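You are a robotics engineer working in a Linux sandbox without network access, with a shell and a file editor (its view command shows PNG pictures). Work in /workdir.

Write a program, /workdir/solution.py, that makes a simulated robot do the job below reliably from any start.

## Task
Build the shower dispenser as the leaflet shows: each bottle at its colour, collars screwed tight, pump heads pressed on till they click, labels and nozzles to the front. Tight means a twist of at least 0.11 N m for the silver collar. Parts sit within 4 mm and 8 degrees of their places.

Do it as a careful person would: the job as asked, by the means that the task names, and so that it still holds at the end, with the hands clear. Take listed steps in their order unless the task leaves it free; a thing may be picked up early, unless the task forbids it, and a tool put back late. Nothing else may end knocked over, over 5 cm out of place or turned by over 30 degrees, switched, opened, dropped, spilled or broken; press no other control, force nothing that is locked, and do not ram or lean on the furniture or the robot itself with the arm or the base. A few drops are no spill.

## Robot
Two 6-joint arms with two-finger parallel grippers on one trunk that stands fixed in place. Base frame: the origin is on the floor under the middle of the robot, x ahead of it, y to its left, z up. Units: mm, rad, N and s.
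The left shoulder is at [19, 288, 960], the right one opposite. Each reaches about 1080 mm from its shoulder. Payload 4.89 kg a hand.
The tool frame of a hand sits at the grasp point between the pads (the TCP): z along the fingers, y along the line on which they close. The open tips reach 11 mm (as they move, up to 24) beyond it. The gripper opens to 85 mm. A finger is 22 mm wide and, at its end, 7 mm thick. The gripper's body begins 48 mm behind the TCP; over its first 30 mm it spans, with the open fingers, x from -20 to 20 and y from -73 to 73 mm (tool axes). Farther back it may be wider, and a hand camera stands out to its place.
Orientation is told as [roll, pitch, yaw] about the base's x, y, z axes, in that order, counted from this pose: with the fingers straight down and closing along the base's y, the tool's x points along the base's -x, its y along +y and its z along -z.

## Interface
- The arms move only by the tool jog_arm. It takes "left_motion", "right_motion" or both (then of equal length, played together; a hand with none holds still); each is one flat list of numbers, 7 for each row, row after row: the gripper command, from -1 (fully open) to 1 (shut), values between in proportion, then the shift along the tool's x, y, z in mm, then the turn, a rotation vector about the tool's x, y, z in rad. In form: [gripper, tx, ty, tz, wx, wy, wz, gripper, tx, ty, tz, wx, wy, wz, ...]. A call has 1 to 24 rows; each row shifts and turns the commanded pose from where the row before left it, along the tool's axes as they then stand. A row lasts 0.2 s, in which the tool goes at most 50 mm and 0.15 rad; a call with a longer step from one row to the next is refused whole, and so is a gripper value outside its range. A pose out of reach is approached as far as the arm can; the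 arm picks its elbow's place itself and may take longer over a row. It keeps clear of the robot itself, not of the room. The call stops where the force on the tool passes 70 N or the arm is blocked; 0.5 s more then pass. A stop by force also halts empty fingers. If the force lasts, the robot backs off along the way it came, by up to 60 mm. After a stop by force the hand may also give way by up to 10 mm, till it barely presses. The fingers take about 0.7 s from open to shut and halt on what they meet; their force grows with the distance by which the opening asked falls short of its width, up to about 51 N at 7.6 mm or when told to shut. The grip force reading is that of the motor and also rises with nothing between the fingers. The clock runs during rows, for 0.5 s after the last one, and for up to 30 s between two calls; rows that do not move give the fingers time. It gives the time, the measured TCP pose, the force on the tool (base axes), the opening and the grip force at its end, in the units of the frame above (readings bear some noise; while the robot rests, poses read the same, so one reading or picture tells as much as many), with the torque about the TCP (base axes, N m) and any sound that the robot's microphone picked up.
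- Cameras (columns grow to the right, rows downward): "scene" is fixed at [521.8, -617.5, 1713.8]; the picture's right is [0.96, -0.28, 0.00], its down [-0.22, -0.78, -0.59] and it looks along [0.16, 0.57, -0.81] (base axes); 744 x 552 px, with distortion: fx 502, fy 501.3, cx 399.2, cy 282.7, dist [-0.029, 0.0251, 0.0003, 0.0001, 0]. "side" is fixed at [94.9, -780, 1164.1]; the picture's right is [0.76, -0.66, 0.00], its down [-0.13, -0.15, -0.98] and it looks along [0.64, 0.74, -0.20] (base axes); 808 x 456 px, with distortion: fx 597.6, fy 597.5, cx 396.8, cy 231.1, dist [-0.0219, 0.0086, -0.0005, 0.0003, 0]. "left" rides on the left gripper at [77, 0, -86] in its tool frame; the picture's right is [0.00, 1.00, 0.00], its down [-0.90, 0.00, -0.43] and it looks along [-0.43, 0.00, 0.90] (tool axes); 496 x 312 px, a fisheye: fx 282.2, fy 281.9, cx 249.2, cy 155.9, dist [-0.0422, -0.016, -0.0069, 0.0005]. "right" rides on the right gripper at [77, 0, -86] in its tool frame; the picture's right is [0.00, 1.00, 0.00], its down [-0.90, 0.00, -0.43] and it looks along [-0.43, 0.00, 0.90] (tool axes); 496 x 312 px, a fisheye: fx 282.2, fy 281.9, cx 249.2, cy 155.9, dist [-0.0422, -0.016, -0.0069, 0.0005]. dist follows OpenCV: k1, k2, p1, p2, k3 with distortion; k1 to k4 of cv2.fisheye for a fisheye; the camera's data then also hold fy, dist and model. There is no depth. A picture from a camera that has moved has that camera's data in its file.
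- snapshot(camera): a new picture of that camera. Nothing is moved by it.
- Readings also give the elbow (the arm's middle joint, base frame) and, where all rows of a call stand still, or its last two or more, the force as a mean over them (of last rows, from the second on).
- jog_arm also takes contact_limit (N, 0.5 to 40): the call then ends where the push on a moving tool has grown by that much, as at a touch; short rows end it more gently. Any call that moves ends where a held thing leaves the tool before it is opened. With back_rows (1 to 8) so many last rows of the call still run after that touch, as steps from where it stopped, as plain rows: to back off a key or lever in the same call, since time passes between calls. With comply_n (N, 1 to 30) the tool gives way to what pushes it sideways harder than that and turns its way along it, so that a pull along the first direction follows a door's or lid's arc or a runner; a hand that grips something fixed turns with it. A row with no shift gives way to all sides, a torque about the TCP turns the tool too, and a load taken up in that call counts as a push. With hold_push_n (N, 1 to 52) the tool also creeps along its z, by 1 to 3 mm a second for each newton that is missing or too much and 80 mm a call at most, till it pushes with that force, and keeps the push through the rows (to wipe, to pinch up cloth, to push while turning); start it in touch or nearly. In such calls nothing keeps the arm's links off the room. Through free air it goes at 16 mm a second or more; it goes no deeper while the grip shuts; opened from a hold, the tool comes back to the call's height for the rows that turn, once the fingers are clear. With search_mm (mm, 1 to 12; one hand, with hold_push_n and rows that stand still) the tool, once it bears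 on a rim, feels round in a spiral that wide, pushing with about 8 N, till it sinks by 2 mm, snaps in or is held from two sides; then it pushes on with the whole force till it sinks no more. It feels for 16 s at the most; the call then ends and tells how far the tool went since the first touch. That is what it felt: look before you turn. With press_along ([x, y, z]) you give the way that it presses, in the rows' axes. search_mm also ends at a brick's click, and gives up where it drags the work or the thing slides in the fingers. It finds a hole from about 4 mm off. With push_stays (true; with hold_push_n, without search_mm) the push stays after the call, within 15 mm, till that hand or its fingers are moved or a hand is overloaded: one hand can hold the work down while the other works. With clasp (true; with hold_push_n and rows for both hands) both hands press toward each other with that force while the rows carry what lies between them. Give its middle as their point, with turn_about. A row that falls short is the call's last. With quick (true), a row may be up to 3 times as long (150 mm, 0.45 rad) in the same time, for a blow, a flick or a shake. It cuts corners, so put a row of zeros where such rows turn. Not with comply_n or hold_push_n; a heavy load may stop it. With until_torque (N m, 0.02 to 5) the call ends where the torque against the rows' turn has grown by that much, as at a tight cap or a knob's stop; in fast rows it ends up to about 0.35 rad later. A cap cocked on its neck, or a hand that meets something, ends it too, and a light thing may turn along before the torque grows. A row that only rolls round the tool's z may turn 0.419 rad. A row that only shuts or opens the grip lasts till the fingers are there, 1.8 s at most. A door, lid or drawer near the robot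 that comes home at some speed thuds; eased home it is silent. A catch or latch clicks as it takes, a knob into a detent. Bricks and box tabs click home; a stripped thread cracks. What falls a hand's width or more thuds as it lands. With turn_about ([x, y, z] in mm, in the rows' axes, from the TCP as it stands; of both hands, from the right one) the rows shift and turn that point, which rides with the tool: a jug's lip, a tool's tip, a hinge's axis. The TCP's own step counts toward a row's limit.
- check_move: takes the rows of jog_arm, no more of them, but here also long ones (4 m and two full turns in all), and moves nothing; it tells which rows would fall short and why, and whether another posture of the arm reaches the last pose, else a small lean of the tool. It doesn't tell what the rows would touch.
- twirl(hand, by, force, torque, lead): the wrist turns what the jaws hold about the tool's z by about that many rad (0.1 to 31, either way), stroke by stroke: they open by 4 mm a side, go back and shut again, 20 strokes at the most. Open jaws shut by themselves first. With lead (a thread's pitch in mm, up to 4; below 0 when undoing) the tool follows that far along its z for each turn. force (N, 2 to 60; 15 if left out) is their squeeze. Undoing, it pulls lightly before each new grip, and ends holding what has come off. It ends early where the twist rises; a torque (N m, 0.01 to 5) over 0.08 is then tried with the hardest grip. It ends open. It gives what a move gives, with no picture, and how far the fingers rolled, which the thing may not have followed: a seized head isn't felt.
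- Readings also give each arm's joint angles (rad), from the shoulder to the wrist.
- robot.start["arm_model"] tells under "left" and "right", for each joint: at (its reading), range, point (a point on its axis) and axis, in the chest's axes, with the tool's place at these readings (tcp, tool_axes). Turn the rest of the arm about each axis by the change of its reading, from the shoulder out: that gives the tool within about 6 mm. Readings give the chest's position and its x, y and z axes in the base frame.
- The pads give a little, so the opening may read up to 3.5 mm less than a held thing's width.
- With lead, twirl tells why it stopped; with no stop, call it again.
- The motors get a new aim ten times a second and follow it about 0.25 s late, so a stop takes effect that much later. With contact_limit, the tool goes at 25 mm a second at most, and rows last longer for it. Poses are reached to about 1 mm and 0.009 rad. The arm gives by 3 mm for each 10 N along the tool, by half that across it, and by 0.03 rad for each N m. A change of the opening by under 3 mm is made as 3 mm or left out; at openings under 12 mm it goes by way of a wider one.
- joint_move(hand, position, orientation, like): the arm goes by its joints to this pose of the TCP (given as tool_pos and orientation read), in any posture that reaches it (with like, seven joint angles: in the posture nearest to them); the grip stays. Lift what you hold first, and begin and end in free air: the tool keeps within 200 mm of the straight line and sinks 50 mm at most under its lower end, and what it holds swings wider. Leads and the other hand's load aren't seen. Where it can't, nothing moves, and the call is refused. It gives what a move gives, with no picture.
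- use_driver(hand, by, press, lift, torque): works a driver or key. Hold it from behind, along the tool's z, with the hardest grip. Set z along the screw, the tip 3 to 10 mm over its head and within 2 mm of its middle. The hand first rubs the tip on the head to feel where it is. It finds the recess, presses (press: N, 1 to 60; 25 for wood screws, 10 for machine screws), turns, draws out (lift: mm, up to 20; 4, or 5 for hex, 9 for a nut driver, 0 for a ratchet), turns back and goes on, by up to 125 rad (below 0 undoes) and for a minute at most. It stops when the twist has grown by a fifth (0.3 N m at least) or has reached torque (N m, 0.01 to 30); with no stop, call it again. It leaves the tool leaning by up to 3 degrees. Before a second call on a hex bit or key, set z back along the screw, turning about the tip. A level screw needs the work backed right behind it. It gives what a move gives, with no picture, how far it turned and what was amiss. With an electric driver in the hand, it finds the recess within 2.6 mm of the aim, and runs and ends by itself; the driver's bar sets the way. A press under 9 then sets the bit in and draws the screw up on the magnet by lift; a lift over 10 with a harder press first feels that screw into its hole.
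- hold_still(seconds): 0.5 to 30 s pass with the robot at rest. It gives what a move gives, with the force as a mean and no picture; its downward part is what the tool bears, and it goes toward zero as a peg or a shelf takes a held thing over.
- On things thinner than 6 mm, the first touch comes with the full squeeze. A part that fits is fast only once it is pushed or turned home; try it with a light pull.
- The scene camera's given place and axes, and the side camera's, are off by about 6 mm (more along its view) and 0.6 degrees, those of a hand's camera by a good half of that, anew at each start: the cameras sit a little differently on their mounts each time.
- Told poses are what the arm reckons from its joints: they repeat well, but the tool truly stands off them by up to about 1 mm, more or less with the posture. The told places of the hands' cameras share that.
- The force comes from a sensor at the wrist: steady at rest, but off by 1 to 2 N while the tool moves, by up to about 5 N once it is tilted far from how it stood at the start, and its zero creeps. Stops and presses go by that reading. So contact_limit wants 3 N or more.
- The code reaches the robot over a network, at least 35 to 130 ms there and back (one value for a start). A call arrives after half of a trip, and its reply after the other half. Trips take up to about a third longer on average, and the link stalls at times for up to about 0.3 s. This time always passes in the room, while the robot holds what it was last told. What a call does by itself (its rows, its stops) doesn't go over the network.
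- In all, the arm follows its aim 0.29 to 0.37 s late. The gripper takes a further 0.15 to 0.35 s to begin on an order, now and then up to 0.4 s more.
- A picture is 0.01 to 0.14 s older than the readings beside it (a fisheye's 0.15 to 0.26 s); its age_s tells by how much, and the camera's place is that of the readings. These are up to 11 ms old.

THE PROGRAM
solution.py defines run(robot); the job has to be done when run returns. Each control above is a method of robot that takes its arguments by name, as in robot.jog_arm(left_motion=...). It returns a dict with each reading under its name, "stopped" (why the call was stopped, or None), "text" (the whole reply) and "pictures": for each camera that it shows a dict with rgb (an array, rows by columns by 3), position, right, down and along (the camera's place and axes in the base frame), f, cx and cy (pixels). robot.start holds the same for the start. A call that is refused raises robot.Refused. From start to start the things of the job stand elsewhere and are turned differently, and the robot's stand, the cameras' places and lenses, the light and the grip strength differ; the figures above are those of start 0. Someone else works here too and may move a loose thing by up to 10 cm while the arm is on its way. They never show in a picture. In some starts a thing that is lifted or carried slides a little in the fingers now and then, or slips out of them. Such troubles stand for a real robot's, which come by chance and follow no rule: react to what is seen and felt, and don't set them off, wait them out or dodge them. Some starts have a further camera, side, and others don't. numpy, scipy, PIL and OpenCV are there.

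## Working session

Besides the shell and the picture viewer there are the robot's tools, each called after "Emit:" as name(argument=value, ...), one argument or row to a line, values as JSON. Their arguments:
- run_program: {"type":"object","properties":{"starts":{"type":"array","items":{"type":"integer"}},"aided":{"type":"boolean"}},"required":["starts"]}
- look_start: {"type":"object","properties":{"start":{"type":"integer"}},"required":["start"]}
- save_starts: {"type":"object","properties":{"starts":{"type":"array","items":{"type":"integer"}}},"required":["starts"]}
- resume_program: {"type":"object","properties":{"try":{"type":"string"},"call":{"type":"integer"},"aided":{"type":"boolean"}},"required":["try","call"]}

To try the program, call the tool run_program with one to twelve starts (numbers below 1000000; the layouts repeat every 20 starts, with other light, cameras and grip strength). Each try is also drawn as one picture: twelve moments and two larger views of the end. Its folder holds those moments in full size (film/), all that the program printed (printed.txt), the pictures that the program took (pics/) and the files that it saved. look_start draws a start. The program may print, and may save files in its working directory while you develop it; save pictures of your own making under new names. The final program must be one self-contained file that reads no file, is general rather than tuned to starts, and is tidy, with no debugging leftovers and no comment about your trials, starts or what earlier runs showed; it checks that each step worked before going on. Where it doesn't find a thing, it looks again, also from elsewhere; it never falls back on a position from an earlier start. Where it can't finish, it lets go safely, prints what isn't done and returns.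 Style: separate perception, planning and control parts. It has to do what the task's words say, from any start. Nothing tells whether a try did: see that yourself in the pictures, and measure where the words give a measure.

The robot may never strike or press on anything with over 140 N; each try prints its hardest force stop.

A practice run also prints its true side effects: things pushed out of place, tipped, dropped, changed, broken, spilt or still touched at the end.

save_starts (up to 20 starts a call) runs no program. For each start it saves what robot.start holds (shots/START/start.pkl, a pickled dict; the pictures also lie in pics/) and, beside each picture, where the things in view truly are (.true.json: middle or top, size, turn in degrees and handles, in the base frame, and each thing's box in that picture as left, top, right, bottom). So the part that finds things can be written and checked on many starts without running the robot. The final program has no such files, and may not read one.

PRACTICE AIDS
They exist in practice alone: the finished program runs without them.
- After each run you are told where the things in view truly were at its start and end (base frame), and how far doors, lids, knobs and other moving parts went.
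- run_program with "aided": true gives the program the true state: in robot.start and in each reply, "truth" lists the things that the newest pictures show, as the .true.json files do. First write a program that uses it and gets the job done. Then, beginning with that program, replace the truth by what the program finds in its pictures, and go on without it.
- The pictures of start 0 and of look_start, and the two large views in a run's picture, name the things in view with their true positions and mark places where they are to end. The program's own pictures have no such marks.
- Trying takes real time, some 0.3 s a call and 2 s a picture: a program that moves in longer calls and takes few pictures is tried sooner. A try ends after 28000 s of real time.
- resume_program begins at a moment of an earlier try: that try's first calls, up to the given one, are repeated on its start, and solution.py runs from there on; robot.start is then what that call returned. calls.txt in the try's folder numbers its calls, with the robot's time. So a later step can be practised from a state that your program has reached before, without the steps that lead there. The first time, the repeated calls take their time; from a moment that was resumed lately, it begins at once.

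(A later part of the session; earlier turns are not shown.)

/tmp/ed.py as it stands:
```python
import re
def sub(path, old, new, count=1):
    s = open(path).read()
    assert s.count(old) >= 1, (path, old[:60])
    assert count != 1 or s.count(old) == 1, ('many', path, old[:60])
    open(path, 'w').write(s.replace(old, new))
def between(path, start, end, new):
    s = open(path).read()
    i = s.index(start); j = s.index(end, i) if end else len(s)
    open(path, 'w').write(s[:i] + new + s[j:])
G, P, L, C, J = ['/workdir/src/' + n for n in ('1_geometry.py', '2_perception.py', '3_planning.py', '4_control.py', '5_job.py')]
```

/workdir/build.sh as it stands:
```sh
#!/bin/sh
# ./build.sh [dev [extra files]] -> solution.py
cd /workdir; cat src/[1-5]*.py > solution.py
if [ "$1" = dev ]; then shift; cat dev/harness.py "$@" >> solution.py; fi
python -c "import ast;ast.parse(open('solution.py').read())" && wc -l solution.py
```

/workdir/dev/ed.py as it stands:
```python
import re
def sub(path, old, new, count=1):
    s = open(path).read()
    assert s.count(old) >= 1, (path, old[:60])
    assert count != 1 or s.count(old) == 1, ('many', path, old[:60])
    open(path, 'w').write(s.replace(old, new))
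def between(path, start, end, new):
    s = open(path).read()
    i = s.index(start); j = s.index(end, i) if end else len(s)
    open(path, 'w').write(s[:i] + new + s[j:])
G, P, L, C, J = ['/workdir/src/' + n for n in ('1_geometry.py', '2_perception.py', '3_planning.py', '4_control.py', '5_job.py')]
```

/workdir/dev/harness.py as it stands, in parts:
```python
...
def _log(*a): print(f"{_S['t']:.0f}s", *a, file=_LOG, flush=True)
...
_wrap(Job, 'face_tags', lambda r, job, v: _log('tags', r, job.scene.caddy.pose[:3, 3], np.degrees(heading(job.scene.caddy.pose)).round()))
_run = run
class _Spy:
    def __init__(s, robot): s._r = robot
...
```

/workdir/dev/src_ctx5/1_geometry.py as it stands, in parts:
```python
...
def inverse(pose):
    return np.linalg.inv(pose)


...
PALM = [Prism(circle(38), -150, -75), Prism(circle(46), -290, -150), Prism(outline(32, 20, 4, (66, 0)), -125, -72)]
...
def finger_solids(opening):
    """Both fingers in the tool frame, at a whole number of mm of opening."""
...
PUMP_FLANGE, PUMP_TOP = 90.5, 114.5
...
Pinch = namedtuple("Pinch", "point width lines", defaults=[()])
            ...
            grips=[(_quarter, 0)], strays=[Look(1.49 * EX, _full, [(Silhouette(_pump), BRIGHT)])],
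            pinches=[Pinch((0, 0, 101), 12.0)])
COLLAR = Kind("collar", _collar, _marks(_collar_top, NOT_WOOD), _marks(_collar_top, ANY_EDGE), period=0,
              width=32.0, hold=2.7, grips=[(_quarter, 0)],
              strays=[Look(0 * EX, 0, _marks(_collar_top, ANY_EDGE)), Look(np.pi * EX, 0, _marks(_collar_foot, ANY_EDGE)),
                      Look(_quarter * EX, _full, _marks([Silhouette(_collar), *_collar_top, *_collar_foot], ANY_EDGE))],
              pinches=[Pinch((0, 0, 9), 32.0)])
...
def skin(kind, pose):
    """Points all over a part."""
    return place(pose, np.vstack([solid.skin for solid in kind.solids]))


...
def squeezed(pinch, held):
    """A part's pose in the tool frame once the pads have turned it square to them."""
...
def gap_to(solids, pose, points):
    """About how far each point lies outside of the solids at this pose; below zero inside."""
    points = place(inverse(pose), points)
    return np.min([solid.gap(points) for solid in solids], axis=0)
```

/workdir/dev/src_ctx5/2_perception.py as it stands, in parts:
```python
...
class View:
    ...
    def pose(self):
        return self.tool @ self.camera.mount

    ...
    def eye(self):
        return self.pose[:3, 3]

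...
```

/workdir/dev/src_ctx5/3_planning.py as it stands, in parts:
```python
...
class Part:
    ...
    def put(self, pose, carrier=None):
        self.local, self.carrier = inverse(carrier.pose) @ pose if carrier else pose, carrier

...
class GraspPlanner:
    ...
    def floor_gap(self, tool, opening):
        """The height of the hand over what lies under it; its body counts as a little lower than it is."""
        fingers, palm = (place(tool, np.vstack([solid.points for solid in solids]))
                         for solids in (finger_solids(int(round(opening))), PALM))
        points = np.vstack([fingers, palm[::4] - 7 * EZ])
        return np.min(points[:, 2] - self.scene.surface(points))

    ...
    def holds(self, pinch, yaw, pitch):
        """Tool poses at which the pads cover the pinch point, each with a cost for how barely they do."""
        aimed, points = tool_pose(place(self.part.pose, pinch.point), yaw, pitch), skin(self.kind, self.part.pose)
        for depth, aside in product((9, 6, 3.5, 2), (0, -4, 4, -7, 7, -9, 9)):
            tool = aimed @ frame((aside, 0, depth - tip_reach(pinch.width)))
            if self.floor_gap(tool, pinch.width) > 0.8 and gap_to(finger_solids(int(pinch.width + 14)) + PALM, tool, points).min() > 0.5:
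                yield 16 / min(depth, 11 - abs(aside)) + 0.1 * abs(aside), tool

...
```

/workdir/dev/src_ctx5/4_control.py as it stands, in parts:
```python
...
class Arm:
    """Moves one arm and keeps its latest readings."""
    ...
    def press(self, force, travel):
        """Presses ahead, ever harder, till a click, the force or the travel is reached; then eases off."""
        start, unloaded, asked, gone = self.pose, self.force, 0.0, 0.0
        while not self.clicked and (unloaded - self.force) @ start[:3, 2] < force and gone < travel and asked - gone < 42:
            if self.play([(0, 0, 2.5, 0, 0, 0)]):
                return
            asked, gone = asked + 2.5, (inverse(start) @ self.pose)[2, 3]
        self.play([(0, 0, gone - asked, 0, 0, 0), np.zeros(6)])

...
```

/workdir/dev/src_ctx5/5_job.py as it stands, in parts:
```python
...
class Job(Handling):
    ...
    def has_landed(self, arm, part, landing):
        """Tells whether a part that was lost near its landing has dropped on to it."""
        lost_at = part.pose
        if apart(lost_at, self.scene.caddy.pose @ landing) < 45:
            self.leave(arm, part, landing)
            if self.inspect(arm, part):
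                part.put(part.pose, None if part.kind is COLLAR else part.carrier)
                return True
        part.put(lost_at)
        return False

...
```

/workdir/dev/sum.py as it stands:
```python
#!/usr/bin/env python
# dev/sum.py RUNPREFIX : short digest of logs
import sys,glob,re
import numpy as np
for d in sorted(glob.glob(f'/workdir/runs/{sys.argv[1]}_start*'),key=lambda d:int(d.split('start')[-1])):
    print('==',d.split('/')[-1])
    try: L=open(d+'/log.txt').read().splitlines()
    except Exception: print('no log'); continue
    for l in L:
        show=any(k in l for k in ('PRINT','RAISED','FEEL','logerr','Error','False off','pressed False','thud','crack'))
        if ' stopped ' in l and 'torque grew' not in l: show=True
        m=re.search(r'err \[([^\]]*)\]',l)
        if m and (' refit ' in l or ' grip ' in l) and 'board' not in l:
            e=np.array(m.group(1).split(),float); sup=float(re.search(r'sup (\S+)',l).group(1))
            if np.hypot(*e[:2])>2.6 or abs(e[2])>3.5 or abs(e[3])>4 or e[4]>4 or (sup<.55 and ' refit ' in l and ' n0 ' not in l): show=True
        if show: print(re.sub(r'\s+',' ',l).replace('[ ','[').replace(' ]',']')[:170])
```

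View /workdir/v/m.png

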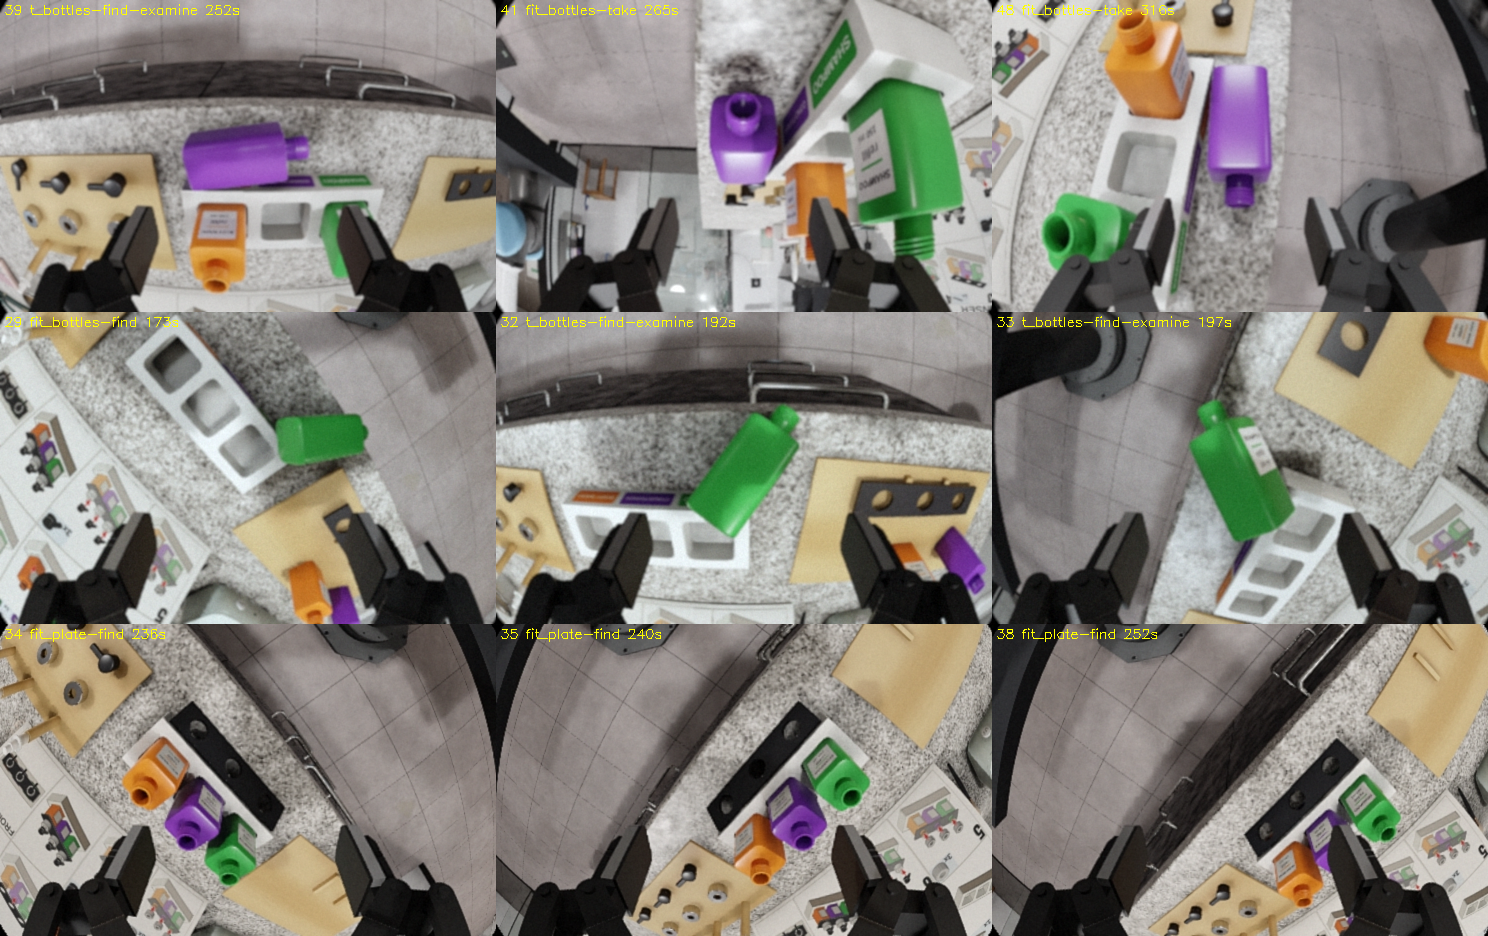

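```bash
cd /workdir && python - <<'EOF'
exec(open('dev/ed.py').read())
sub(C, '''        """Presses ahead, ever harder, till a click, the force or the travel is reached; then eases off."""
        start, unloaded, asked, gone = self.pose, self.force, 0.0, 0.0
        while not self.clicked and (unloaded - self.force) @ start[:3, 2] < force and gone < travel and asked - gone < 42:
            if self.play''', '''        """Presses ahead, ever harder, till just past a click, or up to the force or the travel; then eases off."""
        start, unloaded, asked, gone, home = self.pose, self.force, 0.0, 0.0, False
        while not home and (unloaded - self.force) @ start[:3, 2] < force and gone < travel and asked - gone < 42:
            home = self.clicked
            if self.play''')
sub(J, '''                part.put(part.pose, None if part.kind is COLLAR else part.carrier)
                return True''', '''                if part.kind is COLLAR:
                    part.put(part.pose)
                    part.marks = COLLAR.top
                return True''')
sub(L, '''            if self.floor_gap(tool, pinch.width) > 0.8 and gap_to(finger_solids(int(pinch.width + 14)) + PALM, tool, points).min() > 0.5:
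                yield''', '''            gripped = skin(self.kind, squeezed(pinch, inverse(tool) @ self.part.pose))
            beside_pads = gripped[np.abs(gripped[:, 1]) > pinch.width / 2 + 1.5]
            room = min(gap_to(finger_solids(int(pinch.width + 14)) + PALM, tool, points).min() + 2.5,
                       gap_to(finger_solids(int(pinch.width)), np.eye(4), beside_pads).min(initial=99))
            if self.floor_gap(tool, pinch.width) > 0.8 and room > 3:
                yield''')
s=open('dev/harness.py').read()
s=s.replace("_run = run\n", '''_ch = Arm._check_hold
def _check_hold(arm):
    part = arm.held
    try: _ch(arm)
    except Lost:
        _log('SLIP', part.kind.name, 'at', part.pose[:3, 3], 'from', _S['job'].taken_from[:3, 3], 'caddy', _S['job'].scene.caddy.pose[:3, 3]); raise
Arm._check_hold = _check_hold
_run = run
''',1)
open('dev/harness.py','w').write(s)
EOF
sed -i "s/'thud','crack'/'thud','crack','SLIP'/" dev/sum.py; cat dev/plan.py
```

```text
exec(open('/workdir/dev/off.py').read())
start=pickle.load(open('/workdir/shots/7/start.pkl','rb'))
LAND={'pump':15.5,'collar':101,'pump head':128,'lock plate':85}
def scene_of(p):
    sc=Scene(); sc.counter=p['counter']; B=p['boards']; k=0 if B[0][1,3]>B[1][1,3] else 1
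    sc.boards=[Part(BOTTLE_BOARD,B[0]),Part(PUMP_BOARD,B[1])]
    sc.parts=[Part(KINDS[n],T) for n,T,c in p['parts'] if c!='Arm']; sc.caddy=[q for q in sc.parts if q.kind is CADDY][0]; return sc
def chain(sc,reach,part,seat):
    s=''
    for _ in range(4):
        t0=time.time(); g=GraspPlanner(sc,reach,part,seat).plan()
        if not g: return s+'NONE'
        a=g.pose@g.grip; b=(seat if g.stopover is None else g.stopover)@inverse(g.held)
        s+=f"[c{g.cost:.0f} w{g.width:.0f} {np.degrees(heading(a)):.0f}/{np.degrees(lean(a)):.0f}>{np.degrees(heading(b)):.0f}/{np.degrees(lean(b)):.0f} {time.time()-t0:.0f}s"
        if g.stopover is None: return s+' seat]'
        s+=f" t{np.degrees(tilt(g.stopover)):.0f}] "; T=g.stopover
        if tilt(T)<.05: T=levelled(T)
        elif part.kind is PUMP: 
            ax=np.arctan2(T[1,2],T[0,2]); m=middle(PUMP,T); T=upright(0,0,0,ax+np.pi/2)@frame(turn=1.49*EX); T=resting(PUMP,shifted(T,m-middle(PUMP,T)),sc.counter+8)
        part.put(T)
    return s+'LOOP'
if __name__=='__main__':
  cache=pickle.load(open('/tmp/strays.pkl','rb')) if os.path.exists('/tmp/strays.pkl') else {}
  for r in runs('010'):
    D=[(l.split('DROP ')[1].split(' [')[0],np.array(l.split('[')[1].split(']')[0].split(),float),int(l.split()[-1])) for l in open(f'/workdir/runs/{r.name}/log.txt') if 'DROP' in l]
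    for name,to,n in D:
        if not any(name.endswith(w) for w in sys.argv[1:]): continue
        kind=KINDS[name]; sc=scene_of(r[n]); reach=Reach(start,r[n]['side'])
        if (r.name,n) not in cache: cache[r.name,n]=[q.pose for q in sc.sight_stray([r[n-k]['v'] for k in (0,1,2)],kind,to,(130,170),1)]
        for T in cache[r.name,n]:
            part=Part(kind,T); sc.parts.append(part)
            print(r.name[-2:],n,name[-6:],part.middle.round(),f't{np.degrees(tilt(part.pose)):.0f} ax{np.degrees(np.arctan2(part.pose[1,2],part.pose[0,2])):.0f}',chain(sc,reach,part,sc.caddy.pose@upright(0,0,10+LAND.get(name,0))),flush=True)
  pickle.dump(cache,open('/tmp/strays.pkl','wb'))
```

```bash
cd /workdir && timeout 550 python dev/plan.py pump; ./build.sh dev
```

```text
46 51 pump [ 625. -184.  855.] t86 ax-27 [c145 w12 -27/20>158/16 0s t90] [c84 w12 -23/0>-22/5 0s t90] [c84 w12 158/0>158/5 0s t90] [c84 w12 -22/0>-22/5 0s t90] LOOP
46 66 pump [ 624. -184.  855.] t86 ax-27 [c143 w12 -27/20>158/16 0s t90] [c84 w12 -23/0>0/5 0s t90] [c82 w12 -0/0>-0/5 0s t90] [c82 w12 -0/0>-0/5 0s t90] LOOP
47 51 pump [ 587. -202.  856.] t86 ax38 NONE
47 66 pump [ 587. -123.  848.] t92 ax55 [c140 w12 55/20>158/18 0s t90] [c84 w12 157/0>-158/5 0s t90] [c84 w12 -158/0>-158/5 0s t90] [c84 w12 23/0>0/5 0s t90] LOOP
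51 47 pump [555. -29. 854.] t102 ax-117 [c86 w12 -117/0>-135/12 1s t90] [c82 w12 45/0>-0/5 1s t90] [c82 w12 -0/0>-0/5 1s t90] [c82 w12 180/0>-180/5 1s t90] LOOP
51 54 pump [555. -29. 852.] t101 ax-118 [c86 w12 -118/0>-158/11 1s t90] [c89 w12 23/20>-0/15 1s t90] [c82 w12 -0/0>-0/5 1s t90] [c82 w12 180/0>-180/5 1s t90] LOOP
52 51 pump [ 702. -159.  856.] t82 ax128 [c58 w12 -52/36>179/46 0s seat]
52 62 pump [ 705. -163.  856.] t84 ax127 [c107 w12 127/20>-180/26 0s t90] [c82 w12 -0/0>0/5 0s t90] [c82 w12 0/0>-0/5 0s t90] [c82 w12 180/0>-180/5 0s t90] LOOP
1981 solution.py
```

```bash
cd /workdir && cp dev/src_ctx5/3_planning.py src/3_planning.py && python - <<'EOF'
exec(open('dev/ed.py').read())
sub(G, "pinches=[Pinch((0, 0, 101), 12.0)])", "pinches=[Pinch((0, 0, PUMP_FLANGE + 1), 21.0)])")
EOF
timeout 550 python dev/plan.py pump; ./build.sh dev
```

```text
46 51 pump [ 625. -184.  855.] t86 ax-27 [c90 w21 -27/20>135/16 1s t90] [c80 w21 135/0>135/5 1s t90] [c80 w21 -45/0>22/5 1s t90] [c38 w21 22/46>179/39 0s seat]
46 66 pump [ 624. -184.  855.] t86 ax-27 [c81 w21 -27/20>112/16 0s t90] [c38 w21 -68/36>179/50 0s seat]
47 51 pump [ 587. -202.  856.] t86 ax38 [c92 w21 -142/54>-90/51 0s t90] [c45 w21 -90/36>179/50 0s seat]
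47 66 pump [ 587. -123.  848.] t92 ax55 [c118 w21 55/36>0/38 0s t90] [c81 w21 -0/20>158/15 0s t90] [c38 w21 -23/46>179/40 0s seat]
51 47 pump [555. -29. 854.] t102 ax-117 [c83 w21 -117/20>158/8 0s t90] [c44 w21 -23/36>-180/50 0s seat]
51 54 pump [555. -29. 852.] t101 ax-118 [c84 w21 -118/20>158/9 0s t90] [c44 w21 -22/36>-180/50 0s seat]
52 51 pump [ 702. -159.  856.] t82 ax128 [c77 w21 -52/36>179/46 0s seat]
52 62 pump [ 705. -163.  856.] t84 ax127 [c83 w21 -53/36>180/49 0s seat]
1977 solution.py
```

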